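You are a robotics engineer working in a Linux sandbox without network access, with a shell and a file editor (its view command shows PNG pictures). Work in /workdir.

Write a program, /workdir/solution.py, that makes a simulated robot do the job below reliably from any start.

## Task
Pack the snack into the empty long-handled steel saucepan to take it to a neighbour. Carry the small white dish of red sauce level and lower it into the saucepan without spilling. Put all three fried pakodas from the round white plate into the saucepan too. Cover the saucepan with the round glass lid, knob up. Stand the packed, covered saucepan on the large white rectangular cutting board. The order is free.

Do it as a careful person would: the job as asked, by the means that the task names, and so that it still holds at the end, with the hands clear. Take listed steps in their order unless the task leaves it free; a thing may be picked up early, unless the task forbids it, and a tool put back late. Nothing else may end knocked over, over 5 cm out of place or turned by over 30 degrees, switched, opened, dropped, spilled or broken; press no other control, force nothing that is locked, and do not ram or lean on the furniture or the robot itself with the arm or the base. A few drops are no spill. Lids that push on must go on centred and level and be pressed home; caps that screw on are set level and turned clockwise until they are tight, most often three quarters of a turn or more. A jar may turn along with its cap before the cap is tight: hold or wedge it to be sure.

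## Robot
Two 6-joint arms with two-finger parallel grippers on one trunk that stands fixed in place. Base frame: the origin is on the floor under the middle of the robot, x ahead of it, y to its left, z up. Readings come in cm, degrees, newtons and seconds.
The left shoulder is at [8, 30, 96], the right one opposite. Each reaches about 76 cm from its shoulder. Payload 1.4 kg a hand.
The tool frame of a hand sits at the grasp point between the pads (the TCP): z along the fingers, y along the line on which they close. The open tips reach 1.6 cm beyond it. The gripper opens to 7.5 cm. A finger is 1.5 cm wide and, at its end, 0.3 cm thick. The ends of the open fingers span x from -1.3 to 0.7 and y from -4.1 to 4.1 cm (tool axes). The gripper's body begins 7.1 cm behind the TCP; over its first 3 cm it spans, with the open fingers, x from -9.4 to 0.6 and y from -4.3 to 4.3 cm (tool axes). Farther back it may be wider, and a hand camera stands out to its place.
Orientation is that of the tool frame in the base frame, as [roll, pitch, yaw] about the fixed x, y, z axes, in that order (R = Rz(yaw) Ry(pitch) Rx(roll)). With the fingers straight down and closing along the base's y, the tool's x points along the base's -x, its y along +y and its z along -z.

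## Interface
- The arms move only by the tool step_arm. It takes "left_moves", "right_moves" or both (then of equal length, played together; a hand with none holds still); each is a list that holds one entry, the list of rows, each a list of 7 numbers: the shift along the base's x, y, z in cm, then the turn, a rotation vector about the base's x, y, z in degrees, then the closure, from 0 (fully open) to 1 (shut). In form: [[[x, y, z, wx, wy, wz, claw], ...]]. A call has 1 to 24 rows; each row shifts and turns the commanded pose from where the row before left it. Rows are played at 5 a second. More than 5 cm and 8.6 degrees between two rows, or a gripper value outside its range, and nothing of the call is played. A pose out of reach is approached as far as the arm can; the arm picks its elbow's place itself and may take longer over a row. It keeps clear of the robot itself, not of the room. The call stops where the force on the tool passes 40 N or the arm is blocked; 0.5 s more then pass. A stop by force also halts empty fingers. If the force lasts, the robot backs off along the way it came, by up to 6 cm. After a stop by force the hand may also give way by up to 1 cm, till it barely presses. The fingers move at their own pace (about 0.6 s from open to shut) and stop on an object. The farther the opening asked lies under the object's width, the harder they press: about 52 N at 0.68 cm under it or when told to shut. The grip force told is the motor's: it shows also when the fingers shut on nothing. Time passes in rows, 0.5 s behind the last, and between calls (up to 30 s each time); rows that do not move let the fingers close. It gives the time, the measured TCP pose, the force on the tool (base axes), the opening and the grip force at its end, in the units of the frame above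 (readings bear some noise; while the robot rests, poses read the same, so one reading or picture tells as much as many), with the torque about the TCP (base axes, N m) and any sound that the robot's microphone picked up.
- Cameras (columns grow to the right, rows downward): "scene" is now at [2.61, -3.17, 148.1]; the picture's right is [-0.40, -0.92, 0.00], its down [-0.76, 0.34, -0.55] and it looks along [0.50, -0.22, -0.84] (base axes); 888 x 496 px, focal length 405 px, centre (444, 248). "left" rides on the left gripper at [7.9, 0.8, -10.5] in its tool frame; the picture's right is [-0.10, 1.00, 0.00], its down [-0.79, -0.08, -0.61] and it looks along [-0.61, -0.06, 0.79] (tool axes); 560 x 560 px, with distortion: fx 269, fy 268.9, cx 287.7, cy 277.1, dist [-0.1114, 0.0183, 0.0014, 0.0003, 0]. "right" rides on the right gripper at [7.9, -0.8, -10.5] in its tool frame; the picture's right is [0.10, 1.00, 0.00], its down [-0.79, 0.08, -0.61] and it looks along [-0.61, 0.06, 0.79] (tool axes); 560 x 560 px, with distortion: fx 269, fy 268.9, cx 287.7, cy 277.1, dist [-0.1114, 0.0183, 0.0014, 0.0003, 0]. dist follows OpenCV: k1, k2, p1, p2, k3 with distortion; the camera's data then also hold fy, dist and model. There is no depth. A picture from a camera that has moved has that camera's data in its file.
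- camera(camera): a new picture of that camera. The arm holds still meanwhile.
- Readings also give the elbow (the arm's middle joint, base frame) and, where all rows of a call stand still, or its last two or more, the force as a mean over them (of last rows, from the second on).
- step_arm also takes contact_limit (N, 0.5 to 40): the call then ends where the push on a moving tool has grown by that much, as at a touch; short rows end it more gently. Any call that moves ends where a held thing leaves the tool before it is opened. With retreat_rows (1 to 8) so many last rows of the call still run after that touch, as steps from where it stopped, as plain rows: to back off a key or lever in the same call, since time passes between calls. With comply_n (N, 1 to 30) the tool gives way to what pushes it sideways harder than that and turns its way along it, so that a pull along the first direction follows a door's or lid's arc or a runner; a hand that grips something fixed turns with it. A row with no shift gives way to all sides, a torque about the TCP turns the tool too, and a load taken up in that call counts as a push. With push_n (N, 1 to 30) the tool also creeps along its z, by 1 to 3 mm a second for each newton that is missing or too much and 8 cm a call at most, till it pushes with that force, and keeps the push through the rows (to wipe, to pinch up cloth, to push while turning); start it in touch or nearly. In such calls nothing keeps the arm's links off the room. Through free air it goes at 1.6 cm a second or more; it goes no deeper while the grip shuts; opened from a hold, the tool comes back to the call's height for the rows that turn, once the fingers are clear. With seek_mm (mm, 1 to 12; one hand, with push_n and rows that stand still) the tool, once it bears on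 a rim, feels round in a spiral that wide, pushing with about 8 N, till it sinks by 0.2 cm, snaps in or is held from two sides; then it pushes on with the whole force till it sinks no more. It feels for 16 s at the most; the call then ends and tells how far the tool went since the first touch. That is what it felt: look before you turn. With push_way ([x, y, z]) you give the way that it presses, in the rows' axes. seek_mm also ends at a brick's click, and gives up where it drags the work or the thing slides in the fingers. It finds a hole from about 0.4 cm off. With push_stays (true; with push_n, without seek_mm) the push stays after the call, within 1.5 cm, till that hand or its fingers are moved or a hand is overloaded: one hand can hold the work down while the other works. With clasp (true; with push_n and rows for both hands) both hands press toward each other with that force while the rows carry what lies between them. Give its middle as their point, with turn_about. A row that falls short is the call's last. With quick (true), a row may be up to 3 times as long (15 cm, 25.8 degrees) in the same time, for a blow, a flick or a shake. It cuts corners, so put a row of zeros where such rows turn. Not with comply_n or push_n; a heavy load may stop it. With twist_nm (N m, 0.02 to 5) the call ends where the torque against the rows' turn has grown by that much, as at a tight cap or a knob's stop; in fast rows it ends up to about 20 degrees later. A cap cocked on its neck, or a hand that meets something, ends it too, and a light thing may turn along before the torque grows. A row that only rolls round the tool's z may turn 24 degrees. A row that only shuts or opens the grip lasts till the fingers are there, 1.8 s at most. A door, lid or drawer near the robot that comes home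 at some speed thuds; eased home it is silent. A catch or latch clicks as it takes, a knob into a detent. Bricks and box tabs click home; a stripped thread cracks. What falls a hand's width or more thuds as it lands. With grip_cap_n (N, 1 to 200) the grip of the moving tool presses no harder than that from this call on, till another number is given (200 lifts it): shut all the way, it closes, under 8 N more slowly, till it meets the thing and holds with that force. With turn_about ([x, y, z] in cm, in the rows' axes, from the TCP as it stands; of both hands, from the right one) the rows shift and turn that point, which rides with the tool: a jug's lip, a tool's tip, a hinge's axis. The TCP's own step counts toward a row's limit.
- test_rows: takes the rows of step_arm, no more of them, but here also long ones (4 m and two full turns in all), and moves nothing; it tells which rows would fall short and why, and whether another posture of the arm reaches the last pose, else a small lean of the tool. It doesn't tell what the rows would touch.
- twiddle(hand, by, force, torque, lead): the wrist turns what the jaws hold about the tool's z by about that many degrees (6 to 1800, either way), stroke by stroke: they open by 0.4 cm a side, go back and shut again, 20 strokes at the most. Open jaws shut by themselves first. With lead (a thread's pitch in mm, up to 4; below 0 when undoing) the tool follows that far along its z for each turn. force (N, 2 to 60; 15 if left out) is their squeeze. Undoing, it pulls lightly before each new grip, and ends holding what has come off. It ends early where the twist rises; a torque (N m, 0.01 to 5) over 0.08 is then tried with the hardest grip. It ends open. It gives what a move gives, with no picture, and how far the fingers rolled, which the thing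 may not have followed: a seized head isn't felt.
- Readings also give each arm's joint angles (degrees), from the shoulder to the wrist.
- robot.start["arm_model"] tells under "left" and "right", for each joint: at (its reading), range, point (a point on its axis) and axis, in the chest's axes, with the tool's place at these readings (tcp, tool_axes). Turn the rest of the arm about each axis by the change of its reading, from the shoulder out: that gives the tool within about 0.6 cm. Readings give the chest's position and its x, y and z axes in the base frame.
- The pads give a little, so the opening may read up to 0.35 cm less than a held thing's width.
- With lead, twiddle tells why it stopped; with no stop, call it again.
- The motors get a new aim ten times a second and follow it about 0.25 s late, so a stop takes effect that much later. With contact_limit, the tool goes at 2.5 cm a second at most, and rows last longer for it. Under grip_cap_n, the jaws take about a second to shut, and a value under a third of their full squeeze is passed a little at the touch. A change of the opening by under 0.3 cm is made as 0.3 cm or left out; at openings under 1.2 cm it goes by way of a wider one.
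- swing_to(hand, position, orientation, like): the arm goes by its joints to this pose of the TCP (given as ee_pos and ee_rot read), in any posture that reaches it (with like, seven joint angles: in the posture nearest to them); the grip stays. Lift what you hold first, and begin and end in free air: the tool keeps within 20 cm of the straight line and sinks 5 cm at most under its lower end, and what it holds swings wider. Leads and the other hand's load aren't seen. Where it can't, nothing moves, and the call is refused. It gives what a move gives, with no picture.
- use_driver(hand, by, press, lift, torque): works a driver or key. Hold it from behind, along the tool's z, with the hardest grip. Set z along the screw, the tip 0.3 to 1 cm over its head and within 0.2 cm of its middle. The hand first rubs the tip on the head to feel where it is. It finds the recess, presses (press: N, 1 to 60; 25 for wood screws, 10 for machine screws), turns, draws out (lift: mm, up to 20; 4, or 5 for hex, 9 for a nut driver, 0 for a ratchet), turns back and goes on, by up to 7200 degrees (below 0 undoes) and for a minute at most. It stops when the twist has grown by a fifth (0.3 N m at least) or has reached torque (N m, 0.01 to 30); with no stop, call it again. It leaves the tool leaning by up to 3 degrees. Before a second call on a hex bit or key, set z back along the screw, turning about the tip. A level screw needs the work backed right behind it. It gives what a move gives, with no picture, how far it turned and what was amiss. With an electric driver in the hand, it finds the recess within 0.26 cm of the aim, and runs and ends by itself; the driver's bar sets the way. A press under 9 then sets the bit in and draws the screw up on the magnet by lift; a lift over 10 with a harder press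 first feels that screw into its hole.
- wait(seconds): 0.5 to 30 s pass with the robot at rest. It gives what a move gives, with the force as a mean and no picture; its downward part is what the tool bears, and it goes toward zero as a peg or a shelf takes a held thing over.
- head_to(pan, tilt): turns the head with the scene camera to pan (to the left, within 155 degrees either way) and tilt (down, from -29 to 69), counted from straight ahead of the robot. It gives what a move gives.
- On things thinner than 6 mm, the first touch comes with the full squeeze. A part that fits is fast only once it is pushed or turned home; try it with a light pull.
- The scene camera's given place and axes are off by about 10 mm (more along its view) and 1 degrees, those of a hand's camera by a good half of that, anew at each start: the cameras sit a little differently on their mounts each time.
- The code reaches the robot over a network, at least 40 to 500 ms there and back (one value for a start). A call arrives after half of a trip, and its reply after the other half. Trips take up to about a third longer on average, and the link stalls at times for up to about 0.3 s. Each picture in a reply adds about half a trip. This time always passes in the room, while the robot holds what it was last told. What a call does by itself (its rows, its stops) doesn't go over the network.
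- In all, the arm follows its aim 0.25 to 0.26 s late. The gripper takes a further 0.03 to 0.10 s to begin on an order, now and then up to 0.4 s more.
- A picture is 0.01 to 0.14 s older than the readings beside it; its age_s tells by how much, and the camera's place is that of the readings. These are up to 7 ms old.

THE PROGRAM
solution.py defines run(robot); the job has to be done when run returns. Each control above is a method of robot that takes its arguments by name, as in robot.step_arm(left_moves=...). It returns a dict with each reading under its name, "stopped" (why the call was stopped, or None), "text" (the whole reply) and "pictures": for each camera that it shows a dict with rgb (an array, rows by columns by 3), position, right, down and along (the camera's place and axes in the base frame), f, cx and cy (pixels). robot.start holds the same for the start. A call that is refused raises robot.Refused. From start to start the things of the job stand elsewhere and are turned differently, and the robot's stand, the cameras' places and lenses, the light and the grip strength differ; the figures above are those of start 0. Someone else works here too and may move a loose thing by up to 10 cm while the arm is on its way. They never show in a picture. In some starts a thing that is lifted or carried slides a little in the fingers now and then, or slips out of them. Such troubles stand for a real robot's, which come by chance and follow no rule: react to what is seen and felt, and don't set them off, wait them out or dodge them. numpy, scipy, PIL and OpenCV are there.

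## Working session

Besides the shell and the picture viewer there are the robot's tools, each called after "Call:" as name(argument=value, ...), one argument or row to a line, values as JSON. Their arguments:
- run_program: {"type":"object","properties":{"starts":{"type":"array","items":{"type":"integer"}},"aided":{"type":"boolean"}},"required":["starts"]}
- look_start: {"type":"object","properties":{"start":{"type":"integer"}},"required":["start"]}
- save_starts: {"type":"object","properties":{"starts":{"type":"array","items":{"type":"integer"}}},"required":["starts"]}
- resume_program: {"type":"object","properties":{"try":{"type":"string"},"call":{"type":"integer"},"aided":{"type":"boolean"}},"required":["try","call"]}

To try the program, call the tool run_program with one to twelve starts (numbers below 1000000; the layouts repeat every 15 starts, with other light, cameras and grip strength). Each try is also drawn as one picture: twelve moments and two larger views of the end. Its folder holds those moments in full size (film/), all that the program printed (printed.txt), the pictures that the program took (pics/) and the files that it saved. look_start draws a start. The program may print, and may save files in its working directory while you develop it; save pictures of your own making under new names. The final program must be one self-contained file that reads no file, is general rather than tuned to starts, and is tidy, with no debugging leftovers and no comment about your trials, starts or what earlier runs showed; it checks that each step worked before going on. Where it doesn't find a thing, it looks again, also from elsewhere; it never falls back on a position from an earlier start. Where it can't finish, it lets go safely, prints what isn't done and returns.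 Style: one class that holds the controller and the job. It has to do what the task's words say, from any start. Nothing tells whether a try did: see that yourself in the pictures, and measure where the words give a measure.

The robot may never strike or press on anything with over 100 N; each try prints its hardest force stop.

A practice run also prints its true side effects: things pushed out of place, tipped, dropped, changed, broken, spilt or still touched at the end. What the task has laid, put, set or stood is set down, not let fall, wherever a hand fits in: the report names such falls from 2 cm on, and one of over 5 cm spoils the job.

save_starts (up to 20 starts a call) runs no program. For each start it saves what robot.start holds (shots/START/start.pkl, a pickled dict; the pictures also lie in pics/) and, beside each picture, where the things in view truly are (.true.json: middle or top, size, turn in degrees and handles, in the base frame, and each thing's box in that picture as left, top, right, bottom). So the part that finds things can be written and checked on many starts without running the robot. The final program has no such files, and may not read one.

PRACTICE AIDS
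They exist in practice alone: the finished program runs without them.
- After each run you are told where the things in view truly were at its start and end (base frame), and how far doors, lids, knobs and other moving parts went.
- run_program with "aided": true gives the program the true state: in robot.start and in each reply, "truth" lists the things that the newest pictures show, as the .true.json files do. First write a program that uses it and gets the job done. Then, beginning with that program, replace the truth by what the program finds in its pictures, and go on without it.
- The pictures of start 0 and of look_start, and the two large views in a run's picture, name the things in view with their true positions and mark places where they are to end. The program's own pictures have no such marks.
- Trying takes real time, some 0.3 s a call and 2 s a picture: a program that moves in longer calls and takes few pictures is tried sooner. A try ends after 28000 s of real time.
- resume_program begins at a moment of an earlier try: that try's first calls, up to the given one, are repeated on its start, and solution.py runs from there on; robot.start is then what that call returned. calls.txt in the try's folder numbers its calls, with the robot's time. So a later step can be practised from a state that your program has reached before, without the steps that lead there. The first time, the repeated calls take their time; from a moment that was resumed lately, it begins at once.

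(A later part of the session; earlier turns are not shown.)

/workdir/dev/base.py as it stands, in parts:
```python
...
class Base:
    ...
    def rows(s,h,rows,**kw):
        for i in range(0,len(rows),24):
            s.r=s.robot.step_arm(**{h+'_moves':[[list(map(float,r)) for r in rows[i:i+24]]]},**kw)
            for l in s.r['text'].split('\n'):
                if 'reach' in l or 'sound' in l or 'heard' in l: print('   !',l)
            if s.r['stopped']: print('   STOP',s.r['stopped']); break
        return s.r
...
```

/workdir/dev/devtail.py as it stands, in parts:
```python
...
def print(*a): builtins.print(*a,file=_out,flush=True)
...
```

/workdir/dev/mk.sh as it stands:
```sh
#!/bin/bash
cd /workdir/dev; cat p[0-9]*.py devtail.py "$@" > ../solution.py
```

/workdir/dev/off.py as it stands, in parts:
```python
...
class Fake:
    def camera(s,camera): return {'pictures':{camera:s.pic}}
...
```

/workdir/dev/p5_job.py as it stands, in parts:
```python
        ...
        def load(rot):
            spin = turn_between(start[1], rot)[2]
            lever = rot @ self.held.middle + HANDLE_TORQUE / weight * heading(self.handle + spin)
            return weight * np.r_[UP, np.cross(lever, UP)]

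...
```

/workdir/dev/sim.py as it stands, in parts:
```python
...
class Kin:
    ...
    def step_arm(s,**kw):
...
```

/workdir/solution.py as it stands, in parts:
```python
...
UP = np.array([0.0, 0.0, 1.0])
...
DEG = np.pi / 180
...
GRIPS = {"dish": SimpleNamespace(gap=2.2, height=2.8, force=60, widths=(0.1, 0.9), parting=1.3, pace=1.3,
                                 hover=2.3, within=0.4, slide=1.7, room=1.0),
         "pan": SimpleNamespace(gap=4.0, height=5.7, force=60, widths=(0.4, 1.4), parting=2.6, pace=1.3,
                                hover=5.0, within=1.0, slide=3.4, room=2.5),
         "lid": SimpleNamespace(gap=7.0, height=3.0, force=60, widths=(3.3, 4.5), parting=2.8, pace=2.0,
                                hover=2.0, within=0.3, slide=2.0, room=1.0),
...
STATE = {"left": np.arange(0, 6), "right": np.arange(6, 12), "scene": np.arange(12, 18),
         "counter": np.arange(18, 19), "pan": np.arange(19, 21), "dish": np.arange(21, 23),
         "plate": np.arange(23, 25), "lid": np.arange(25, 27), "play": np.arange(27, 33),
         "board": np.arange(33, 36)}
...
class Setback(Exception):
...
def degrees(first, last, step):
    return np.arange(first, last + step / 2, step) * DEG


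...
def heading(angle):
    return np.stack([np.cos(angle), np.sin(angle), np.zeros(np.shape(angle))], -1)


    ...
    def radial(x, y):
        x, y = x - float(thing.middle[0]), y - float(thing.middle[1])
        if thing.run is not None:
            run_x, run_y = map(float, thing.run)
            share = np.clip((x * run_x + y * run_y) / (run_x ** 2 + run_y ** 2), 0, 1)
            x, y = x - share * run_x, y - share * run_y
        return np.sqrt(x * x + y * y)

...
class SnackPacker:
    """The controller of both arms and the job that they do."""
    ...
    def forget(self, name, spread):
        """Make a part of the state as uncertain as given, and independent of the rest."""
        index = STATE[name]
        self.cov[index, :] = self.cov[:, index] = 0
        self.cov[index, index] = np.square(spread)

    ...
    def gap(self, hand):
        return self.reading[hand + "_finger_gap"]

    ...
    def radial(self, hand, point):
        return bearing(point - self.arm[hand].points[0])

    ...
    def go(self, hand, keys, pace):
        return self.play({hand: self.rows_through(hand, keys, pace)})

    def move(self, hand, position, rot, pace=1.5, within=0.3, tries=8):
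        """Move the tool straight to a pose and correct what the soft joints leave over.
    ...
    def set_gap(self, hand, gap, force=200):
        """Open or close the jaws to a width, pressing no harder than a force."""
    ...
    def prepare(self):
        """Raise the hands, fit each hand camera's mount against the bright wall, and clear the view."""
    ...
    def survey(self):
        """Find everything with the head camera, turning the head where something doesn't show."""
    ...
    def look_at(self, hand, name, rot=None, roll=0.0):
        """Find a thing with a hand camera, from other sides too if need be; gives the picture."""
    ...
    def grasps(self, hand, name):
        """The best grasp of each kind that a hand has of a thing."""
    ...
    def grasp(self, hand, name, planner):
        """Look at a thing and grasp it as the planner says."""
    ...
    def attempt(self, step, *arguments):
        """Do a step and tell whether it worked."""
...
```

```bash
cd /workdir; for f in runs/021_start28 runs/025_start26 runs/025_start56; do echo == $f; grep -n -B12 -A1 "dish slipped" $f/out.txt | sed 's/  */ /g' | cut -c1-210 | head -34; done; cat dev/devtail.py
```

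```text
== runs/021_start28
155- seen dish true [51. 26.6 89.1] yaw -48.0 tilt 0 [87.6, 90.6] err [-0.42 0.31]
156-[145 297.4s] move short 0.27 rot 0.4 left [49.69 22.73 93.65] gap 2.23 grip 0.0 F [3.7, -0.6, -1.0]
157- pic 40 [146 297.4s] left pack_dish/take/check_place
158- seen dish true [51. 26.6 89.1] yaw -48.0 tilt 0 [87.6, 90.6] err [-0.42 0.43]
159-[148 301.5s] move short 0.11 rot 0.3 left [49.65 22.86 91.2 ] gap 2.23 grip 0.1 F [3.8, -0.8, -0.2]
160-[149 303.2s] gap (0, 60) left [49.71 22.89 91.28] gap 0.39 grip 49.6 F [3.7, -1.38, 1.57]
161- pic 41 [150 303.2s] left pack_dish/take/lift
162-[152 307.4s] move short 0.17 rot 0.4 left [49.67 22.75 93.61] gap 0.37 grip 49.9 F [-2.4, 0.7, -3.9]
163- dish true [50.9 26.1 91.3] yaw -48.0 tilt 4 [89.3, 93.2] 
164- pic 42 [153 307.4s] left pack_dish/take/lift
165-== set_down dish ('pan',)
166- STOP 154 stopped in row 13 (left hand): the held thing left the tool; the commanded pose is now the measured one
167:Setback: the dish slipped out of the fingers
168- pic 43 [157 318.4s] scene recover/survey
== runs/025_start26
248- seen dish true [62. 14. 88.5] yaw -90.0 tilt 0 [87.0, 90.0] err [-0.04 -0.56]
249-[243 500.7s] move short 0.37 rot 0.6 left [61.17 17.57 93.95] gap 2.25 grip 0.0 F [-5.7, 1.4, -0.4]
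250- pic 57 [244 500.7s] left pack_dish/take/grasp/check_place
251- seen dish true [62. 14. 88.5] yaw -90.0 tilt 0 [87.0, 90.0] err [-0.22 -0.9 ]
252-[247 506.6s] move short 0.16 rot 0.2 left [60.93 17.28 90.79] gap 2.25 grip 0.1 F [5.9, -0.9, 1.1]
253-[248 508.2s] gap (0, 60) left [61.13 17.07 91.17] gap 0.33 grip 51.0 F [4.58, -0.78, 0.83]
254- pic 58 [249 508.2s] left pack_dish/take/lift
255-[250 510.5s] move short 0.75 rot 1.2 left [60.34 17.52 92.65] gap 0.3 grip 51.1 F [-4.8, 1.3, -3.6]
256- dish true [61. 14.5 89.9] yaw -96.0 tilt 6 [87.9, 92.0] 
257- pic 59 [251 510.5s] left pack_dish/take/lift
258-== set_down dish ('pan',)
259- STOP 252 stopped in row 18 (left hand): the held thing left the tool; the commanded pose is now the measured one
260:Setback: the dish slipped out of the fingers
261- pic 60 [255 521.2s] scene recover/survey
== runs/025_start56
212-[192 448.0s] gap (1.6300000000000001,) left [50.38 34.58 92.01] gap 1.63 grip 0.1 F [-0.5, -0.48, -1.78]
213- let go dish true [51. 31.4 89.1] yaw -94.0 tilt 0 [87.6, 90.6] err [ 0.24 -1.01]
214-== take dish left
215- pic 51 [195 452.8s] left pack_dish/take/grasp/look_at
216- seen dish true [51. 31.4 89.1] yaw -94.0 tilt 0 [87.6, 90.6] err [-0. -0.89]
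217-[197 458.2s] move short 0.24 rot 0.4 left [50.38 26.33 93.99] gap 2.22 grip 0.0 F [5.1, -0.1, 0.6]
218- pic 52 [198 458.2s] left pack_dish/take/grasp/check_place
219- seen dish true [51. 31.4 89.1] yaw -94.0 tilt 0 [87.6, 90.6] err [ 0.09 -0.79]
220-[200 463.1s] move short 0.24 rot 0.4 left [50.49 26.34 91.46] gap 2.22 grip 0.0 F [-0.4, 0.6, 0.3]
221-[201 464.9s] gap (0, 60) left [50.55 26.42 91.49] gap 0.37 grip 51.0 F [-2.6, 0.34, 1.17]
222- pic 53 [202 464.9s] left pack_dish/take/lift
223- STOP 204 stopped in row 4 (left hand): the held thing left the tool; the commanded pose is now the measured one
224:Setback: the dish slipped out of the fingers
225- pic 54 [207 475.5s] scene recover/survey

import pickle,builtins,traceback,time,copy,zlib
np.set_printoptions(precision=2,suppress=True,linewidth=200)
_out=open('out.txt','w')
def print(*a): builtins.print(*a,file=_out,flush=True)
NAMES={'pan':'saucepan','dish':'dip dish','plate':'side plate','lid':'saucepan lid','board':'plastic board','pakoda':'pakoda'}
class Spy:
    def __init__(s,robot):
        s.robot=robot;s.start=robot.start;s.Refused=robot.Refused;s.log=[];s.moves=[];s.wall=[];s.last=robot.start;s.tag='';s.truth={};s.calls=0;s.owner=None;s.note(robot.start)
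    def note(s,r):
        fresh={}
        for t in r.get('truth') or []: fresh.setdefault(t['name'],[]).append(t)
        s.truth.update(fresh);s.fresh=fresh
    def __getattr__(s,name):
        def call(**kw):
            t0=time.time();r=getattr(s.robot,name)(**kw);s.calls+=1;s.note(r);s.wall.append((name,time.time()-t0,r.get('time_s')))
            if name=='camera':
                c=kw['camera'];o=s.owner
                tag='/'.join(f.name for f in traceback.extract_stack()[:-1] if hasattr(SnackPacker,f.name) and f.name not in('picture','do_job','look','attempt'))
                tag='/'.join(dict.fromkeys(tag.split('/')))
                s.log.append(dict(tag=tag,call=s.calls,cam=c,pic=r['pictures'][c],read={k:v for k,v in s.last.items() if k not in('pictures','truth')},truth=r.get('truth'),state=o.state.copy(),cov=o.cov.copy(),base=dict(o.base),
                    extra=copy.deepcopy({k:v for k,v in vars(o).items() if k not in('robot','spy','arm','mount','reading','state','cov','base')})))
                print(f'  pic {len(s.log)-1} [{s.calls} {s.last["time_s"]}s] {c} {tag}')
            elif 'time_s' in r:
                s.last=r;s.moves.append(dict(call=s.calls,name=name,kw=kw,read={k:v for k,v in r.items() if k!='pictures'}))
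                for l in r['text'].split('\n'):
                    if 'reach' in l or 'sound' in l or 'hear' in l: print('   !',s.calls,l)
                if r['stopped']: print('   STOP',s.calls,r['stopped'])
            return r
        return call
class Dev(SnackPacker):
    def __init__(s,robot):
        s.spy=Spy(robot);s.spy.owner=s;SnackPacker.__init__(s,s.spy)
    def say(s,h,t=''):
        r=s.reading;print(f'[{s.spy.calls} {r["time_s"]}s]',t,h,s.pose(h)[0],'gap',r[h+'_finger_gap'],'grip',r[h+'_grasp_force'],'F',r.get(h+'_mean force',r[h+'_contact_force']))
    def true(s,n,near=None):
        T=s.spy.truth.get(NAMES[n])
        if not T: return None
        t=min(T,key=lambda t:flat(np.array(t['centre'])-(near if near is not None else 0)));c=np.array(t['centre'])
        if n=='pan': c=c-8.3*heading(t['yaw']*DEG)
        return c,t
    def tell(s,n,est=None,t0=''):
        x=s.true(n,est)
        if x is None: print('     ',t0,n,'est',est);return
        c,t=x;print('     ',t0,n,'true',c,'yaw',t['yaw'],'tilt',t['tilt'],t['foot_top_z'],'' if NAMES[n] in s.spy.fresh else '(old)','' if est is None else f'err {(est-c)[:2]}')
    def sight(s,view,name,*a,**k):
        r=SnackPacker.sight(s,view,name,*a,**k)
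        if r is None: s.tell(name,s.rim(name),'NOT SEEN')
        else: s.tell(name,r,'seen')
        return r
    def see_pakodas(s,view,known,middle,radius):
        r=SnackPacker.see_pakodas(s,view,known,middle,radius)
        print('      pakodas',len(r),*[f'{p} err {(p-s.true("pakoda",p)[0])[:2] if s.true("pakoda",p) else ""}' for p in r])
        return r
    def move(s,h,p,R,**k):
        r=SnackPacker.move(s,h,p,R,**k);s.say(h,f'move short {r:.2f} rot {length(turn_between(s.pose(h)[1],R))/DEG:.1f}')
        if s.held: s.tell(s.held.name,None if s.held.name!='pakoda' else s.pose(h)[0])
        return r
    def set_gap(s,h,*a,**k):
        SnackPacker.set_gap(s,h,*a,**k);s.say(h,f'gap {a}')
    def take(s,h,n,*a,**k):
        print(f'== take {n} {h}');s.before_take(n);SnackPacker.take(s,h,n,*a,**k)
    def lift(s):
        h,n=s.held.hand,s.held.name
        if n!='pakoda': s.picture(h)
        SnackPacker.lift(s)
        if n!='pakoda': s.picture(h)
        if n=='pan': s.picture('scene')
    def sight_cover(s,view):
        r=SnackPacker.sight_cover(s,view);print('   COVER',r,'tilt',s.tilt["lid"]/DEG,'base',s.base['lid']-s.base['pan'],'off',s.rim('lid')-s.rim('pan'));s.tell('lid',s.rim('lid'));s.tell('pan',s.rim('pan'));return r
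    def sight_dish(s,view):
        r=SnackPacker.sight_dish(s,view)
        if s.tilt['dish'].any(): print('   LEAN',s.tilt['dish']/DEG);s.tell('dish',r)
        return r
    def before_take(s,n): pass
    def shift_pan(s,*a):
        print('== shift_pan',a[1:]);SnackPacker.shift_pan(s,*a)
    def ease(s,p,R):
        h=s.held.hand
        if s.held.name=='pan':
            s.say(h,f'carried {(s.pose(h)[0]-p)} rot {turn_between(R,s.pose(h)[1])/DEG}');s.picture(h);s.tell('pan');s.tell('dish')
        return SnackPacker.ease(s,p,R)
    def land(s,p,R):
        r=SnackPacker.land(s,p,R);s.say(s.held.hand,f'landed {r:.2f} {(s.pose(s.held.hand)[0]-p)}');s.tell(s.held.name);return r
    def let_go(s):
        n,h=s.held.name,s.held.hand;SnackPacker.let_go(s);s.tell(n,s.pose(h)[0] if n=='pakoda' else s.rim(n),'let go')
    def set_down(s,*a,**k):
        n=s.held.name;print(f'== set_down {n}',a[1:]);return SnackPacker.set_down(s,*a,**k)
    def save(s):
        for m in s.mount.values(): m.view=SimpleNamespace(**{k:v for k,v in vars(m.view).items() if k not in('fits','fit')})
        pickle.dump(dict(start=s.spy.start,log=s.spy.log,moves=s.spy.moves,wall=s.spy.wall,mount=s.mount,end={k:v for k,v in vars(s).items() if k not in('robot','spy')}),open('log.pkl','wb'))
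def run(robot):
    b=Dev(robot);t=time.process_time()
    try: main(b)
    except Exception: print(traceback.format_exc());builtins.print('EXC')
    finally:
        print('END',b.reading['time_s'],'calls',b.spy.calls,'pics',len(b.spy.log),'cpu',time.process_time()-t);b.save()
```

```bash
cd /workdir/dev; cat > t_dsl.py <<'E'
import pickle,sys,numpy as np
from types import SimpleNamespace
np.set_printoptions(precision=2,suppress=True,linewidth=200)
for run,call in (('021_start28',154),('025_start26',252),('025_start56',204)):
    L=pickle.load(open(f'../runs/{run}/log.pkl','rb'))
    mv=L['moves'];k=[i for i,m in enumerate(mv) if m['call']==call][0]
    m=mv[k];prev=mv[k-1]['read'];rows=np.array(m['kw']['left_moves'][0])
    print('==',run,len(rows),'rows; t',prev['time_s'],m['read']['time_s'])
    p=np.array(prev['left_ee_pos'])+np.cumsum(rows[:,:3],0)
    print('start',prev['left_ee_pos'],prev['left_ee_rot'])
    for i,(a,r) in enumerate(zip(p,rows)): print(i+1,a,r[3:6])
    r=m['read'];print('stop',r['left_ee_pos'],r['left_ee_rot'],r['left_finger_gap'],r['left_contact_force'],[l for l in r['text'].split('\n') if 'sound' in l or 'thud' in l])
    for lg in L['log']:
        if call-4<lg['call']<call+5:
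            print(lg['call'],lg['cam'],[(t['name'],t['centre'],t['yaw'],t['tilt']) for t in lg['truth'] if t['name'] in('dip dish','saucepan')])
E
python t_dsl.py; cat ../runs/021_start28/printed.txt | head -5; cat ../runs/025_start26/printed.txt | head
```

```text
== 021_start28 24 rows; t 307.4 312.0
start [50.33, 22.28, 93.64] [171.7, 24.0, 173.5]
1 [50.06 21.92 93.87] [ 0.01 -0.01 -0.73]
2 [49.39 21.01 94.46] [ 0.01 -0.03 -1.83]
3 [48.72 20.1  95.05] [ 0.01 -0.03 -1.83]
4 [48.05 19.2  95.63] [ 0.01 -0.03 -1.83]
5 [47.38 18.29 96.22] [ 0.01 -0.03 -1.83]
6 [46.71 17.38 96.81] [ 0.01 -0.03 -1.83]
7 [46.04 16.48 97.39] [ 0.01 -0.03 -1.83]
8 [45.37 15.57 97.98] [ 0.01 -0.03 -1.83]
9 [44.71 14.67 98.57] [ 0.01 -0.03 -1.83]
10 [44.04 13.76 99.15] [ 0.01 -0.03 -1.83]
11 [43.37 12.85 99.74] [ 0.01 -0.03 -1.83]
12 [ 42.7   11.95 100.33] [ 0.01 -0.03 -1.83]
13 [ 42.03  11.04 100.91] [ 0.01 -0.03 -1.83]
14 [ 41.36  10.13 101.5 ] [ 0.01 -0.03 -1.83]
15 [ 40.69   9.23 102.09] [ 0.01 -0.03 -1.83]
16 [ 40.02   8.32 102.67] [ 0.01 -0.03 -1.83]
17 [ 39.35   7.41 103.26] [ 0.01 -0.03 -1.83]
18 [ 38.68   6.51 103.85] [ 0.01 -0.03 -1.83]
19 [ 38.01   5.6  104.43] [ 0.01 -0.03 -1.83]
20 [ 37.34   4.69 105.02] [ 0.01 -0.03 -1.83]
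21 [ 36.67   3.79 105.61] [ 0.01 -0.03 -1.83]
22 [ 36.     2.88 106.19] [ 0.01 -0.03 -1.83]
23 [ 35.73   2.52 106.43] [ 0.01 -0.01 -0.73]
24 [ 36.04   2.24 106.13] [-0. -0. -0.]
stop [42.96, 11.76, 100.69] [171.7, 24.7, 152.7] 0.0 [0.8, -0.1, -1.1] []
153 left [('dip dish', [50.9, 26.1, 91.3], -48.0, 4), ('saucepan', [37.6, -2.8, 91.9], -161.0, 0)]
157 scene [('dip dish', [43.6, 12.3, 88.5], -64.0, 0), ('saucepan', [37.6, -2.9, 91.9], -161.0, 0)]
== 025_start26 18 rows; t 510.5 515.5
start [60.51, 18.01, 92.32] [-168.7, 27.1, -167.0]
1 [60.34 18.05 92.79] [-0. -0.  0.]
2 [59.92 18.14 93.97] [-0. -0.  0.]
3 [59.5  18.23 95.15] [-0. -0.  0.]
4 [59.08 18.33 96.33] [-0. -0.  0.]
5 [58.66 18.42 97.51] [-0. -0.  0.]
6 [58.24 18.51 98.69] [-0. -0.  0.]
7 [57.82 18.61 99.87] [-0. -0.  0.]
8 [ 57.66  18.65 100.34] [-0. -0.  0.]
9 [ 57.23  18.49 100.58] [-0.03 -0.   -1.3 ]
10 [ 56.18  18.09 101.16] [-0.07 -0.   -3.26]
11 [ 55.12  17.69 101.75] [-0.07 -0.   -3.26]
12 [ 54.06  17.29 102.34] [-0.07 -0.   -3.26]
13 [ 53.01  16.89 102.93] [-0.07 -0.   -3.26]
14 [ 51.95  16.49 103.52] [-0.07 -0.   -3.26]
15 [ 50.89  16.1  104.11] [-0.07 -0.   -3.26]
16 [ 49.83  15.7  104.7 ] [-0.07 -0.   -3.26]
17 [ 48.78  15.3  105.29] [-0.07 -0.   -3.26]
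18 [ 47.72  14.9  105.87] [-0.07 -0.   -3.26]
stop [50.03, 15.4, 105.61] [-168.1, 28.4, 167.5] 0.0 [-4.7, 0.9, -2.9] []
249 left [('dip dish', [61.8, 14.0, 88.6], -96.0, 4), ('saucepan', [53.4, 0.2, 91.9], -39.0, 0)]
251 left [('dip dish', [61.0, 14.5, 89.9], -96.0, 6), ('saucepan', [53.4, 0.2, 91.9], -39.0, 0)]
255 scene [('dip dish', [56.1, 20.5, 89.8], 49.0, 161), ('saucepan', [53.4, 0.2, 91.9], -39.0, 0)]
== 025_start56 4 rows; t 467.9 469.7
start [50.33, 27.07, 92.67] [169.6, 21.8, -179.2]
1 [50.42 27.07 92.83] [ 0.03 -0.24 -0.  ]
2 [50.66 27.09 93.23] [ 0.08 -0.59 -0.01]
3 [50.75 27.09 93.39] [ 0.03 -0.24 -0.  ]
4 [50.75 27.09 93.39] [0. 0. 0.]
stop [50.84, 26.95, 93.31] [169.7, 22.8, -179.2] 0.0 [-1.9, 0.9, -2.3] []
202 left [('dip dish', [51.0, 31.3, 89.1], -95.0, 0), ('saucepan', [52.9, -0.2, 91.9], -41.0, 0)]
207 scene [('dip dish', [50.9, 31.0, 89.1], -92.0, 0), ('saucepan', [52.9, -0.2, 91.9], -41.0, 0)]
```

```bash
cd /workdir/dev; cat > t_dcr.py <<'E'
import pickle,glob,numpy as np,cv2
np.set_printoptions(precision=1,suppress=True,linewidth=200)
def sauce(rgb):
    r,g,b=[rgb[...,k].astype(float) for k in range(3)]
    m=((r>1.7*g)&(r>1.5*b)&(r>60)).astype(np.uint8)
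    m[330:]=0
    n,l,s,c=cv2.connectedComponentsWithStats(m)
    if n<2: return None
    k=1+s[1:,4].argmax();return np.r_[c[k],s[k,4]**.5]
for d in sorted(glob.glob('../runs/02[1-5]_*')):
    try: L=pickle.load(open(d+'/log.pkl','rb'))
    except Exception as e: continue
    out=[]
    for lg in L['log']:
        h=lg['extra'].get('held')
        if h and h.name=='dish' and lg['cam']=='left':
            t=[t for t in lg['truth'] or [] if t['name']=='dip dish']
            out.append(f"{lg['read']['time_s']:.0f}s g{lg['read']['left_finger_gap']:.2f} {sauce(np.asarray(lg['pic']['rgb']))} t{t[0]['tilt'] if t else '?'}")
    slip='dish slipped' in open(d+'/out.txt').read()
    print(d[8:],'SLIP' if slip else '    ',' | '.join(out))
E
python t_dcr.py 2>&1 | cut -c1-260
```

```text
021_start18      252s g0.36 [227.7 245.7   7. ] t0 | 256s g0.36 [451.4 302.2   6.1] t3 | 263s g0.36 [344.9 303.4   5. ] t3 | 282s g0.20 [352.8 233.5  62.5] t3 | 284s g0.20 [352.2 229.2  57.5] t5 | 293s g0.20 [356.1 228.1  45. ] t5
021_start26      269s g0.27 [218.5 227.3  64.6] t4 | 271s g0.27 [221.  224.3  58.5] t6 | 278s g0.27 [219.7 223.   57.6] t6 | 324s g0.39 [217.9 232.6  66.8] t0 | 327s g0.39 [219.8 230.2  66.9] t3 | 334s g0.33 [219.5 229.3  66.1] t4 | 354s g0.36 [348.8 223.9  68
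021_start28 SLIP 271s g0.23 [404.  295.9  12.6] t2 | 274s g0.23 [388.4 280.    7.3] t4 | 282s g0.23 [308.  283.5   3.6] t4 | 303s g0.39 [346.5 247.4  56.9] t1 | 307s g0.37 [345.3 244.2  58.4] t4 | 339s g0.32 [226.2 255.3  49.3] t1 | 344s g0.30 [225.1 253.9  52
021_start29      246s g0.37 [321.4 277.2  20.5] t0 | 248s g0.37 [318.1 266.8  19.2] t2 | 255s g0.37 [207.3 295.3  21.9] t1 | 278s g0.37 [218.7 247.2  65.2] t2 | 281s g0.35 [220.1 244.6  64.6] t5 | 291s g0.25 [222.9 240.6  62.4] t7
021_start30      254s g0.24 [495.  312.   23.4] t2 | 256s g0.24 [485.3 286.9  23.4] t5 | 264s g0.24 [366.7 301.1  14.1] t5 | 285s g0.32 [359.5 231.7  74.4] t3 | 289s g0.28 [358.6 230.5  73.1] t6 | 300s g0.28 [369.8 226.   60.7] t6 | 354s g0.28 [358.2 233.3  63
021_start31      304s g0.25 [507.5 305.4  33. ] t1 | 308s g0.25 [500.4 281.5  33.5] t5 | 314s g0.23 [367.  286.4  22.8] t5 | 318s g0.23 [350.3 288.7  22.2] t5 | 337s g0.29 [191.3 259.1  45.8] t2 | 341s g0.29 [197.7 261.2  48.4] t3 | 350s g0.29 [198.4 260.9  53
021_start32      317s g0.40 None t1 | 321s g0.39 None t4 | 330s g0.39 [232.3 307.   22.1] t3 | 351s g0.36 [220.7 237.1  74.9] t2 | 355s g0.36 [221.  236.8  75.3] t4 | 365s g0.36 [221.4 236.4  74.9] t4
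021_start34      271s g0.34 [364.3 227.7  42.3] t2 | 273s g0.32 [358.7 228.7  36.6] t5 | 281s g0.34 [357.5 215.3  60.2] t5
021_start35      327s g0.38 [455.5 311.7   5.5] t0 | 331s g0.35 [440.5 296.5  18.9] t3 | 338s g0.35 [342.  291.8   5.7] t3 | 360s g0.22 [359.  232.   72.6] t3 | 363s g0.22 [356.7 229.2  68.8] t6 | 373s g0.19 [360.2 223.9  65.2] t6
021_start36      352s g0.29 [213.1 241.9  37.6] t2 | 354s g0.29 [513.9 296.6  29. ] t5 | 362s g0.29 [382.6 311.5  15.1] t5 | 384s g0.64 [207.  252.   66.5] t0 | 388s g0.64 [207.6 248.5  64.8] t4 | 399s g0.61 [207.6 247.7  64.5] t5
021_start38      422s g0.35 None t0 | 425s g0.35 [336.5 232.5   2.4] t2 | 432s g0.35 [555.5 303.7  10.1] t3 | 457s g0.38 [304.4 232.3  18.7] t1 | 460s g0.38 [380.4 222.   19. ] t3 | 471s g0.29 [388.7 204.3   2.6] t4
021_start42      246s g0.27 [559. 323.   1.] t0 | 250s g0.27 [558. 292.   1.] t4 | 258s g0.25 [455.4 299.8  13.2] t4 | 278s g0.23 [226.6 245.8  47.8] t2 | 281s g0.21 [226.9 246.7  45.9] t5 | 290s g0.21 [218.4 238.1  54.5] t5
022_start0      
022_start1      
022_start12      
022_start4      
022_start5      
022_start7      
023_start12      284s g0.29 [501.  282.5  32.3] t1 | 287s g0.28 [494.1 271.9  33.8] t4 | 296s g0.28 [370.8 305.6  25.8] t4 | 315s g0.25 [225.3 239.5  59.2] t3 | 318s g0.23 [225.9 238.8  58.7] t6 | 327s g0.23 [225.3 238.9  58.4] t5
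023_start14      294s g0.36 [327.6 277.2  19.1] t1 | 296s g0.36 [324.2 266.7  17.1] t3 | 303s g0.36 [210.  297.1  20.2] t2 | 324s g0.34 [220.  241.1  74. ] t1 | 328s g0.34 [221.9 238.2  72.2] t5 | 338s g0.34 [223.6 235.9  67.5] t6
023_start17      287s g0.37 None t0 | 291s g0.33 None t3 | 297s g0.33 None t3 | 318s g0.37 [362.1 228.6  70.8] t3 | 319s g0.33 [362.3 226.4  71.7] t5 | 331s g0.33 [376.  215.9  60.9] t5
023_start20      278s g0.25 [498.1 306.3   9.2] t2 | 282s g0.23 [494.5 296.7   7.5] t5 | 289s g0.23 [353.3 290.2   6.7] t4 | 308s g0.25 [350.9 225.8  72.1] t4 | 310s g0.23 [350.6 224.8  72.2] t6 | 320s g0.23 [358.2 221.1  72.2] t6
023_start23      248s g0.30 [425.  282.9   5. ] t3 | 252s g0.29 [424.6 269.4   4.5] t5 | 259s g0.29 [349.5 315.2   6.2] t5 | 279s g0.29 [353.  228.5  65.4] t2 | 283s g0.28 [352.4 227.5  66.9] t4 | 292s g0.24 [351.7 226.4  70.9] t4
023_start26      293s g0.30 [219.3 225.3  61.2] t3 | 295s g0.27 [220.6 223.3  58.6] t6 | 304s g0.27 [220.9 223.2  58.1] t7
023_start27      405s g0.35 [520.5 292.5   2. ] t1 | 408s g0.35 [485. 287.   1.] t2 | 417s g0.32 [386.7 328.7   1.7] t3 | 439s g0.19 [177.8 242.   30. ] t2 | 444s g0.19 [243.4 243.2  11.3] t5 | 454s g0.19 [196.3 234.4  52.7] t6
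023_start30      273s g0.38 [221.1 244.1  46.7] t2 | 276s g0.38 [213.5 239.3  38.3] t3 | 284s g0.38 [216.7 238.1  41.8] t4
023_start33      294s g0.40 [220.5 227.9  32.6] t1 | 298s g0.38 [220.6 222.3  28.3] t4 | 304s g0.38 [200.9 216.3  30.3] t4 | 324s g0.32 [363.6 212.8  79. ] t1 | 327s g0.27 [361.7 207.5  78.2] t8 | 336s g0.21 [365.2 210.8  75.3] t7
023_start39      271s g0.37 [202.7 232.6  20.6] t1 | 274s g0.37 [212.1 227.9  15.8] t3 | 281s g0.37 [182.4 234.5   9.9] t3 | 302s g0.31 [221.3 240.6  73.3] t0 | 306s g0.31 [222.5 237.5  72.4] t3 | 316s g0.31 [222.2 236.1  73.5] t4
023_start41      379s g0.31 [207.2 239.5  46.2] t1 | 381s g0.30 [220.3 236.8  42. ] t5 | 390s g0.30 [219.3 239.   52. ] t5
023_start7      450s g0.31 [238.  249.    2.2] t3 | 453s g0.31 [519.5 283.    1.4] t4 | 461s g0.31 [ 37.5 295.1   4. ] t4 | 484s g0.23 [345.6 224.   55.7] t4 | 488s g0.23 [347.8 222.4  58.9] t6 | 499s g0.23 [360.2 214.2  59.4] t6
025_start26 SLIP 508s g0.33 [219.  228.1  61.4] t4 | 510s g0.30 [219.9 226.8  60. ] t6
025_start41      301s g0.36 [228.1 250.3  25.1] t1 | 303s g0.34 [225.1 244.6  26.9] t3 | 311s g0.28 [217.6 238.9  13.1] t4 | 330s g0.37 [205.2 240.9  40.8] t1 | 334s g0.36 [201.9 236.9  36.6] t3 | 344s g0.36 [219.2 243.6  52.2] t5
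025_start47      228s g0.31 [461.7 303.2   3.3] t2 | 230s g0.31 [447.1 287.2   7.5] t3 | 238s g0.31 [350.3 327.6   3. ] t3 | 256s g0.31 [339.8 238.6  63.2] t4 | 257s g0.30 [340.  233.7  57.7] t6 | 267s g0.29 [352.5 224.3  55.6] t6
025_start54      284s g0.35 [441.4 320.4  21.2] t0 | 286s g0.35 [436.  308.6  24.1] t3 | 295s g0.22 [324.7 303.4  13.9] t6 | 318s g0.32 [204.7 244.4  66. ] t2 | 321s g0.29 [206.  243.1  64.2] t6 | 334s g0.26 [206.8 242.6  68.1] t6
025_start56 SLIP 429s g0.33 [224.2 239.6  56. ] t1 | 432s g0.33 [225.4 236.6  54.3] t4 | 441s g0.33 [211.3 225.5  35.4] t4 | 465s g0.37 [358.  232.5  56. ] t0 | 493s g0.41 [355.2 224.9  46.3] t0 | 498s g0.37 [360.9 225.1  61.8] t4 | 510s g0.30 [384.6 216.2  44
025_start57      331s g0.27 None t2 | 334s g0.27 [497.  285.9   2.8] t4 | 342s g0.27 [376.8 326.3   4.5] t4 | 362s g0.27 [347.2 250.9  54.9] t3 | 365s g0.24 [345.1 250.3  57.9] t6 | 378s g0.24 [354.2 242.3  63.3] t5
```

```bash
cd /workdir; cat > dev/probe79.py <<'E'
import numpy as np, cv2
from scipy.spatial.transform import Rotation as Ro
np.set_printoptions(precision=2,suppress=True,linewidth=200)
out=open('out.txt','w')
def P(*a): print(*a,file=out,flush=True)
class B:
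    def __init__(s,robot): s.robot=robot;s.r=robot.start;s.claw=1-2.2/7.5;s.n=0
    def pose(s): return np.array(s.r['left_ee_pos']),Ro.from_euler('xyz',s.r['left_ee_rot'],degrees=True)
    def play(s,rows,**k):
        s.r=s.robot.step_arm(left_moves=[[[*map(float,x),s.claw] for x in rows]],**k);return s.r['stopped']
    def goto(s,p,R,pace=0.8,tries=4,within=0.2):
        for i in range(tries):
            q,Q=s.pose();w=np.r_[p-q,np.degrees((R*Q.inv()).as_rotvec())]
            if i and np.linalg.norm(w[:3])<within: break
            n=int(max(np.linalg.norm(w[:3])/pace,np.linalg.norm(w[3:])/3))+1
            st=s.play([w/n]*n+[np.zeros(6)])
            if st: return st
    def dish(s,tag):
        c=s.robot.camera(camera='left');s.n+=1
        t=[t for t in c['truth'] if t['name']=='dip dish']
        t=t[0] if t else dict(centre=[0,0,0],tilt=-1,yaw=0)
        p,R=s.pose()
        P(f"{s.n:3d} {s.r['time_s']:.1f} {tag:8s} gap {s.r['left_finger_gap']} grip {s.r['left_grasp_force']} tcp {p} dish {t['centre']} tilt {t['tilt']} yaw {t['yaw']} rel {R.inv().apply(np.array(t['centre'])-p)}",s.r.get('stopped') or '')
        return np.array(t['centre'])
def run(robot):
    b=B(robot);p0,R0=b.pose();P('rot',b.r['left_ee_rot']);d0=b.dish('start');Z=np.zeros(6);up=np.array([0,0,1.])
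    for F,deeper in ((60,0),(60,0),(20,0),(60,0),(20,0),(10,0),(60,0),(30,0)):
        P('== force',F,deeper)
        b.claw=1;b.play([Z]*3,grip_cap_n=F);b.play([Z]*2);b.dish('shut')
        g=b.pose()[0]
        st=b.goto(g+2.3*up,R0,tries=2,within=0.8);b.dish('lift')
        for k in range(3):
            if b.r['left_finger_gap']<0.1: break
            a=np.array([-0.5,0.5,0.25,0,0,-2.0])
            rows=[a*0.4]+[a]*4+[a*0.4]+[-a*0.4]+[-a]*4+[-a*.4]
            b.play(rows*2);b.dish('wave')
        if b.r['left_finger_gap']>=0.1:
            b.goto(g+2.3*up,R0,tries=1);b.goto(g+0.2*up,R0,tries=1);b.dish('down')
        b.claw=1-2.2/7.5;b.play([Z]*3,grip_cap_n=200)
        b.goto(b.pose()[0]+2.5*up,R0,tries=1)
        d=b.dish('free');sh=np.r_[(d-d0)[:2],0]
        if np.linalg.norm(sh)>8 or abs(d[2]-d0[2])>0.4: P('lost');return
        b.goto(p0+sh+2.5*up,R0,tries=3,within=0.4);b.goto(p0+sh,R0,tries=5);b.dish('at')
E
cp dev/probe79.py solution.py
```

```text
(no output)
```

Call:
resume_program(
  try="030_start79",
  call=178,
  aided=true,
)

```text
start 79: the program ran to its end; ended at 580 s after 177 calls; force stops 0; side effects: none; picture: runs/031_start79/film.png
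truly, at the start (base frame, cm): dip dish middle [57.0, -1.0, 88.5], turned -90.0 degrees; saucepan middle [50.3, -10.0, 91.9], turned 0.0 degrees; pakoda middle [44.0, 20.3, 88.9], turned -90.0 degrees; pakoda middle [44.0, 12.3, 88.8], turned -90.0 degrees; pakoda middle [50.5, 16.3, 88.9], turned -90.0 degrees; saucepan lid middle [39.6, -44.8, 89.9], turned 26.0 degrees; board top [67.0, -30.1, 88.1], turned -90.0 degrees; side plate middle [46.5, 16.3, 88.0], turned -90.0 degrees
truly, at the end (base frame, cm): dip dish middle [57.2, 3.5, 88.5], turned -110.0 degrees; saucepan middle [43.2, -12.6, 91.9], turned -53.0 degrees; pakoda middle [33.4, -4.8, 88.8], turned -16.0 degrees; pakoda middle [39.0, -1.2, 88.7], turned 105.0 degrees; pakoda middle [34.7, -9.5, 88.7], turned -157.0 degrees; saucepan lid middle [39.6, -44.8, 89.9], turned 26.0 degrees; board top [67.0, -30.1, 88.1], turned -90.0 degrees; side plate middle [46.6, 16.3, 88.0], turned -90.0 degrees; kitchen scale tare button middle [78.4, -9.4, 88.9], slid to -0.0 (shut 0.0, open 0.2); bottle of washing-up liquid middle [84.0, 20.0, 99.4], turned -90.0 degrees; kitchen scale middle [87.0, -3.9, 87.9], turned -90.0 degrees; top drawer middle [55.2, -22.0, 75.2], slid to 0.0 (shut 0.0, open 47.5); lid middle [84.0, 20.0, 110.9], turned -90.0 degrees; plastic board middle [67.0, -30.1, 87.5], turned -90.0 degrees; second drawer middle [55.2, -22.0, 61.4], slid to 0.0 (shut 0.0, open 47.5)
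truly, parts that move: top drawer slides from 0 (shut) to 475 (open) mm: 0 at the start, 0 to 0 on the way, 0 at the end; second drawer slides from 0 (shut) to 475 (open) mm: 0 at the start, 0 to 0 on the way, 0 at the end; kitchen scale tare button slides from 0 (shut) to 2 (open) mm: -0 at the start, -0 to -0 on the way, -0 at the end
```

```bash
cd /workdir; cp dev/final_030.py solution.py; sed 's/  */ /g; s/\[ /[/g' runs/031_start79/out.txt | cut -c1-200
```

```text
rot [-168.4, 30.4, -175.5]
 1 325.6 start gap 2.23 grip 0.0 tcp [56.66 3.45 90.26] dish [57.0, -1.0, 88.5] tilt 0 yaw -90.0 rel [0.9 -4.07 2.38] 
== force 60 0
 2 328.2 shut gap 0.4 grip 53.0 tcp [56.73 3.33 90.46] dish [57.0, -0.8, 88.6] tilt 2 yaw -91.0 rel [1.01 -3.72 2.39] 
 3 329.8 lift gap 0.4 grip 53.3 tcp [56.3 3.63 92.56] dish [56.5, -0.4, 90.5] tilt 4 yaw -91.0 rel [1.12 -3.63 2.47] 
 4 335.4 wave gap 0.4 grip 53.4 tcp [56.49 3.85 92.83] dish [56.9, -0.1, 90.7] tilt 5 yaw -90.0 rel [0.95 -3.54 2.63] 
 5 341.1 wave gap 0.4 grip 53.0 tcp [56.41 3.8 92.86] dish [56.8, -0.1, 90.7] tilt 6 yaw -90.0 rel [0.97 -3.49 2.63] 
 6 346.7 wave gap 0.4 grip 53.2 tcp [56.21 3.84 92.84] dish [56.6, -0.1, 90.7] tilt 6 yaw -90.0 rel [0.96 -3.52 2.63] 
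 7 349.3 down gap 0.4 grip 52.9 tcp [57.13 3.08 90.76] dish [57.6, -0.9, 88.7] tilt 5 yaw -90.0 rel [0.96 -3.53 2.63] 
 8 352.9 free gap 2.2 grip 0.0 tcp [57.21 3.07 93.7 ] dish [57.7, -0.8, 88.5] tilt 0 yaw -90.0 rel [2.56 -2.85 5.25] 
 9 359.1 at gap 2.2 grip 0.2 tcp [57.37 3.75 90.13] dish [57.7, -0.8, 88.5] tilt 0 yaw -90.0 rel [0.86 -4.19 2.27] 
== force 60 0
 10 361.7 shut gap 0.4 grip 52.4 tcp [57.46 3.63 90.48] dish [57.6, -0.6, 88.6] tilt 2 yaw -92.0 rel [1.11 -3.82 2.37] 
 11 363.4 lift gap 0.4 grip 53.1 tcp [57.21 3.83 93.19] dish [57.4, -0.3, 91.1] tilt 4 yaw -92.0 rel [1.16 -3.71 2.53] 
 12 369.0 wave gap 0.4 grip 52.4 tcp [57.34 4.14 93.23] dish [57.8, 0.2, 91.1] tilt 6 yaw -91.0 rel [0.93 -3.52 2.65] 
 13 374.6 wave gap 0.36 grip 53.3 tcp [57.25 4.01 93.23] dish [58.0, 0.0, 91.0] tilt 9 yaw -90.0 rel [0.74 -3.56 2.89] 
 14 380.2 wave gap 0.36 grip 53.0 tcp [57.19 4.14 93.34] dish [57.9, 0.2, 90.9] tilt 12 yaw -92.0 rel [0.86 -3.46 3.05] 
 15 383.0 down gap 0.36 grip 53.0 tcp [57.94 3.34 91.22] dish [58.7, -0.8, 88.9] tilt 11 yaw -92.0 rel [0.86 -3.62 3.04] 
 16 386.7 free gap 2.23 grip 0.1 tcp [57.98 3.29 93.68] dish [58.8, -0.8, 88.5] tilt 0 yaw -92.0 rel [2.26 -3.05 5.46] 
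 17 392.0 at gap 2.23 grip 0.0 tcp [58.55 3.66 90.27] dish [58.8, -0.8, 88.5] tilt 0 yaw -92.0 rel [0.97 -4.07 2.36] 
== force 20 0
 18 395.9 shut gap 0.4 grip 21.8 tcp [58.4 3.69 90.89] dish [58.6, -0.6, 88.6] tilt 3 yaw -92.0 rel [1.28 -3.81 2.75] 
 19 397.6 lift gap 0.4 grip 22.2 tcp [58.33 3.86 93.19] dish [58.5, -0.4, 90.9] tilt 4 yaw -92.0 rel [1.29 -3.8 2.7 ] 
 20 403.2 wave gap 0.4 grip 21.4 tcp [58.49 4.2 92.94] dish [58.9, 0.2, 90.3] tilt 5 yaw -90.0 rel [1.23 -3.5 3.07] 
 21 408.8 wave gap 0.4 grip 20.9 tcp [58.42 4.13 93.28] dish [58.9, 0.1, 90.7] tilt 5 yaw -90.0 rel [1.14 -3.53 3.06] 
 22 414.4 wave gap 0.4 grip 21.5 tcp [58.48 4.26 93.2 ] dish [58.9, 0.2, 90.6] tilt 5 yaw -90.0 rel [1.21 -3.56 3.04] 
 23 417.0 down gap 0.4 grip 21.6 tcp [58.73 3.54 91. ] dish [59.1, -0.5, 88.6] tilt 2 yaw -91.0 rel [1.19 -3.54 2.87] 
 24 420.6 free gap 2.2 grip 0.1 tcp [58.99 3.31 94.54] dish [59.2, -0.5, 88.5] tilt 0 yaw -91.0 rel [3.33 -2.58 5.77] 
 25 426.1 at gap 2.2 grip 0.0 tcp [58.8 3.98 90.11] dish [59.2, -0.5, 88.5] tilt 0 yaw -91.0 rel [0.77 -4.11 2.31] 
== force 60 0
 26 428.7 shut gap 0.4 grip 52.2 tcp [58.86 3.85 90.69] dish [59.1, -0.4, 88.7] tilt 4 yaw -95.0 rel [1.09 -3.8 2.53] 
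 27 430.3 lift gap 0.4 grip 53.2 tcp [58.41 4.15 92.85] dish [58.6, 0.1, 90.7] tilt 5 yaw -95.0 rel [1.15 -3.63 2.57] 
 28 435.9 wave gap 0.32 grip 52.6 tcp [58.73 4.38 93.15] dish [59.1, 0.5, 90.9] tilt 7 yaw -98.0 rel [1.04 -3.44 2.7 ] 
 29 441.5 wave gap 0.32 grip 53.1 tcp [58.76 4.38 92.98] dish [59.1, 0.5, 90.8] tilt 7 yaw -98.0 rel [1.04 -3.46 2.62] 
 30 447.1 wave gap 0.32 grip 52.7 tcp [58.69 4.44 92.86] dish [59.0, 0.6, 90.5] tilt 7 yaw -98.0 rel [1.12 -3.4 2.75] 
 31 449.6 down gap 0.36 grip 53.1 tcp [58.92 3.79 90.89] dish [59.3, -0.1, 88.7] tilt 6 yaw -98.0 rel [1.07 -3.43 2.68] 
 32 453.0 free gap 2.23 grip 0.1 tcp [59.26 3.63 93.94] dish [59.4, 0.0, 88.5] tilt 0 yaw -97.0 rel [3. -2.56 5.22] 
 33 458.4 at gap 2.23 grip 0.1 tcp [59.08 4.42 90.14] dish [59.4, 0.0, 88.5] tilt 0 yaw -97.0 rel [0.86 -4.06 2.26] 
== force 20 0
 34 462.3 shut gap 0.32 grip 21.7 tcp [59.17 4.33 90.86] dish [59.4, 0.1, 88.7] tilt 5 yaw -101.0 rel [1.22 -3.76 2.65] 
 35 463.9 lift gap 0.32 grip 21.9 tcp [58.91 4.55 93.22] dish [59.0, 0.4, 90.8] tilt 7 yaw -102.0 rel [1.39 -3.67 2.77] 
 36 469.7 wave gap 0.32 grip 21.3 tcp [58.85 5.08 92.98] dish [59.1, 1.2, 90.7] tilt 7 yaw -102.0 rel [1.13 -3.45 2.68] 
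 37 475.5 wave gap 0.32 grip 21.0 tcp [59.24 4.87 93.92] dish [59.7, 1.0, 91.7] tilt 7 yaw -101.0 rel [0.97 -3.41 2.74] 
 38 481.1 wave gap 0.32 grip 21.1 tcp [58.98 5.01 92.85] dish [59.6, 1.0, 91.1] tilt 8 yaw -101.0 rel [0.54 -3.66 2.42] 
 39 483.6 down gap 0.32 grip 21.0 tcp [59.22 4.25 91.08] dish [59.6, 0.3, 88.8] tilt 7 yaw -101.0 rel [1.1 -3.48 2.76] 
 40 486.6 free gap 2.2 grip 0.0 tcp [59.72 4.01 95.29] dish [59.7, 0.5, 88.5] tilt 0 yaw -101.0 rel [4.03 -2.1 6.15] 
 41 492.3 at gap 2.2 grip 0.0 tcp [59.39 4.99 90.17] dish [59.7, 0.5, 88.5] tilt 0 yaw -101.0 rel [0.87 -4.13 2.29] 
== force 10 0
 42 495.7 shut gap 0.32 grip 14.2 tcp [59.61 4.8 90.62] dish [59.7, 0.6, 88.6] tilt 3 yaw -104.0 rel [1.25 -3.76 2.46] 
 43 498.5 lift gap 0.29 grip 12.6 tcp [59.42 5.05 92.42] dish [59.6, 1.0, 90.2] tilt 6 yaw -104.0 rel [1.21 -3.63 2.59] 
 44 504.1 wave gap 0.29 grip 12.5 tcp [59.58 5.05 93. ] dish [59.9, 1.1, 91.0] tilt 5 yaw -104.0 rel [0.98 -3.52 2.52] 
 45 509.7 wave gap 0.29 grip 11.6 tcp [59.8 4.96 93.41] dish [60.4, 1.0, 91.2] tilt 7 yaw -103.0 rel [0.89 -3.5 2.81] 
 46 515.3 wave gap 0.29 grip 11.0 tcp [59.67 5.04 93.02] dish [60.4, 1.0, 91.1] tilt 7 yaw -103.0 rel [0.6 -3.62 2.66] 
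 47 517.7 down gap 0.29 grip 13.2 tcp [59.73 4.73 90.77] dish [60.2, 0.8, 88.6] tilt 4 yaw -103.0 rel [0.96 -3.48 2.71] 
 48 520.8 free gap 2.2 grip 0.1 tcp [59.88 4.48 93.83] dish [60.2, 0.8, 88.5] tilt 0 yaw -103.0 rel [2.83 -2.62 5.22] 
 49 528.1 at gap 2.2 grip 0.0 tcp [59.84 5.23 90.13] dish [60.2, 0.9, 88.5] tilt 0 yaw -103.0 rel [0.8 -3.97 2.27] 
== force 60 0
 50 530.7 shut gap 0.29 grip 52.6 tcp [59.95 5.09 90.62] dish [60.1, 0.9, 88.6] tilt 3 yaw -106.0 rel [1.2 -3.73 2.51] 
 51 532.3 lift gap 0.29 grip 53.3 tcp [59.82 5.4 93.41] dish [60.2, 1.3, 91.4] tilt 5 yaw -106.0 rel [0.99 -3.69 2.53] 
 52 535.0 wave gap 0.0 grip 41.3 tcp [57.77 7.5 94.09] dish [57.0, 3.2, 88.5] tilt 0 yaw -111.0 rel [3.24 -3.38 5.33] stopped in row 7 (left hand): the held thing left the tool; the commanded pose is 
 53 538.2 free gap 2.2 grip 0.0 tcp [57.79 7.66 96.9 ] dish [57.0, 3.2, 88.5] tilt 0 yaw -111.0 rel [5.26 -2.9 7.41] 
 54 547.2 at gap 2.2 grip 0.1 tcp [56.67 7.63 90.46] dish [57.0, 3.2, 88.5] tilt 0 yaw -111.0 rel [1.02 -4.01 2.54] 
== force 30 0
 55 550.2 shut gap 0.36 grip 29.1 tcp [56.68 7.58 90.48] dish [57.0, 3.4, 88.5] tilt 0 yaw -111.0 rel [1.02 -3.75 2.52] 
 56 553.0 lift gap 0.36 grip 27.6 tcp [56.73 7.61 92.42] dish [57.1, 3.6, 90.1] tilt 4 yaw -110.0 rel [1.11 -3.55 2.79] 
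 57 558.6 wave gap 0.36 grip 27.5 tcp [56.81 7.68 92.97] dish [57.2, 3.7, 90.7] tilt 4 yaw -111.0 rel [1.06 -3.52 2.76] 
 58 564.2 wave gap 0.36 grip 27.5 tcp [56.74 7.8 93. ] dish [57.1, 3.8, 90.7] tilt 4 yaw -111.0 rel [1.1 -3.54 2.77] 
 59 569.8 wave gap 0.36 grip 27.5 tcp [56.77 7.75 92.97] dish [57.2, 3.8, 90.6] tilt 4 yaw -111.0 rel [1.08 -3.47 2.86] 
 60 572.4 down gap 0.36 grip 27.8 tcp [56.78 7.46 90.91] dish [57.2, 3.5, 88.7] tilt 4 yaw -110.0 rel [1.05 -3.5 2.72] 
 61 575.6 free gap 2.16 grip 0.0 tcp [57.02 7.34 93.22] dish [57.2, 3.5, 88.5] tilt 0 yaw -110.0 rel [2.57 -2.92 4.68] 
 62 579.5 at gap 2.16 grip 0.1 tcp [56.87 7.95 90.14] dish [57.2, 3.5, 88.5] tilt 0 yaw -110.0 rel [0.85 -4.09 2.28] 
```

```bash
cd /workdir/dev; cat > e16.py <<'E'
def main(b):
    b.prepare();b.survey();h='left'
    for name,roll in (('plate',-60),('plate',60)): b.look_at(h,name,roll=roll*DEG)
    def planner():
        g=b.grasps(h,'dish');k=g.scores.argmax()
        return SimpleNamespace(middle=g.middle,position=g.positions[k],rot=g.rots[k])
    def truth():
        c=b.spy.robot.camera(camera=h);t=[t for t in c['truth'] if t['name']=='dip dish']
        return (np.array(t[0]['centre']),t[0]['tilt'],t[0]['yaw']) if t else (None,-1,0)
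    setgap=lambda *a:SnackPacker.set_gap(b,h,*a);move=lambda *a,**k:SnackPacker.move(b,h,*a,**k)
    n=int(abs(b.state[0])*1e5)%2;fresh=True
    while b.reading['time_s']<325:
        F=(60,25)[n%2];n+=1;GRIPS['dish'].force=F
        if fresh:
            try:
                b.held=None;b.grasp(h,'dish',planner)
            except Setback as e:
                print('SB',e);b.held=None;b.attempt(b.recover);continue
            pos,rot=b.held.grasp.positions[0],b.held.grasp.rots[0];b.held=None;b.way_out[h]=()
            d0=truth()[0];fresh=False;pos0=pos.copy()
            if d0 is None: print('NO TRUTH');return
        else: setgap(0,F)
        g0,t0=b.gap(h),b.reading['time_s']
        move(pos+2.3*UP,rot,pace=.8,within=.8,tries=1);st=b.reading['stopped'];stops=[st] if st else []
        out=heading(b.radial(h,pos))
        a=np.r_[-0.4*out+0.6*UP,0,0,-2.0];rows=[a*.4]+[a]*3+[a*.4]+[-a*.4]+[-a]*3+[-a*.4]
        for k in range(2):
            if b.gap(h)<0.1: break
            st=b.play({h:rows*2})
            if st: stops.append(st);move(pos+2.3*UP,rot,pace=.8,within=.8,tries=1) if b.gap(h)>=0.1 else 0
        d,tilt,yaw=truth();lost=b.gap(h)<0.1
        print(f'TRIAL F {F} grip {b.reading["left_grasp_force"]} lean {np.arccos(-rot[2,2])/DEG:.0f} gap {g0} {b.gap(h)} tilt {tilt} yaw {yaw} rel {None if d is None else (d-b.pose(h)[0])-(d0-pos0)} t {b.reading["time_s"]-t0:.1f}','LOST' if lost else '',[s[:18] for s in stops])
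        if lost:
            setgap(2.2);b.go(h,[(b.pose(h)[0]+3*UP,rot)],1.5)
            if d is None or abs(d[2]-88.5)>0.4: print('GONE');return
            b.state[STATE['dish']]=d[:2];b.forget('dish',0.8);fresh=True;continue
        b.go(h,[(pos+0.2*UP,rot)],0.8);setgap(2.2);d=truth()[0]
        if d is None: print('NO TRUTH');return
        pos=pos0+np.r_[(d-d0)[:2],0];move(pos,rot,pace=.9,within=.25,tries=4)
E
./mk.sh e16.py; cd ..; python -m py_compile solution.py
```

```text
(no output)
```

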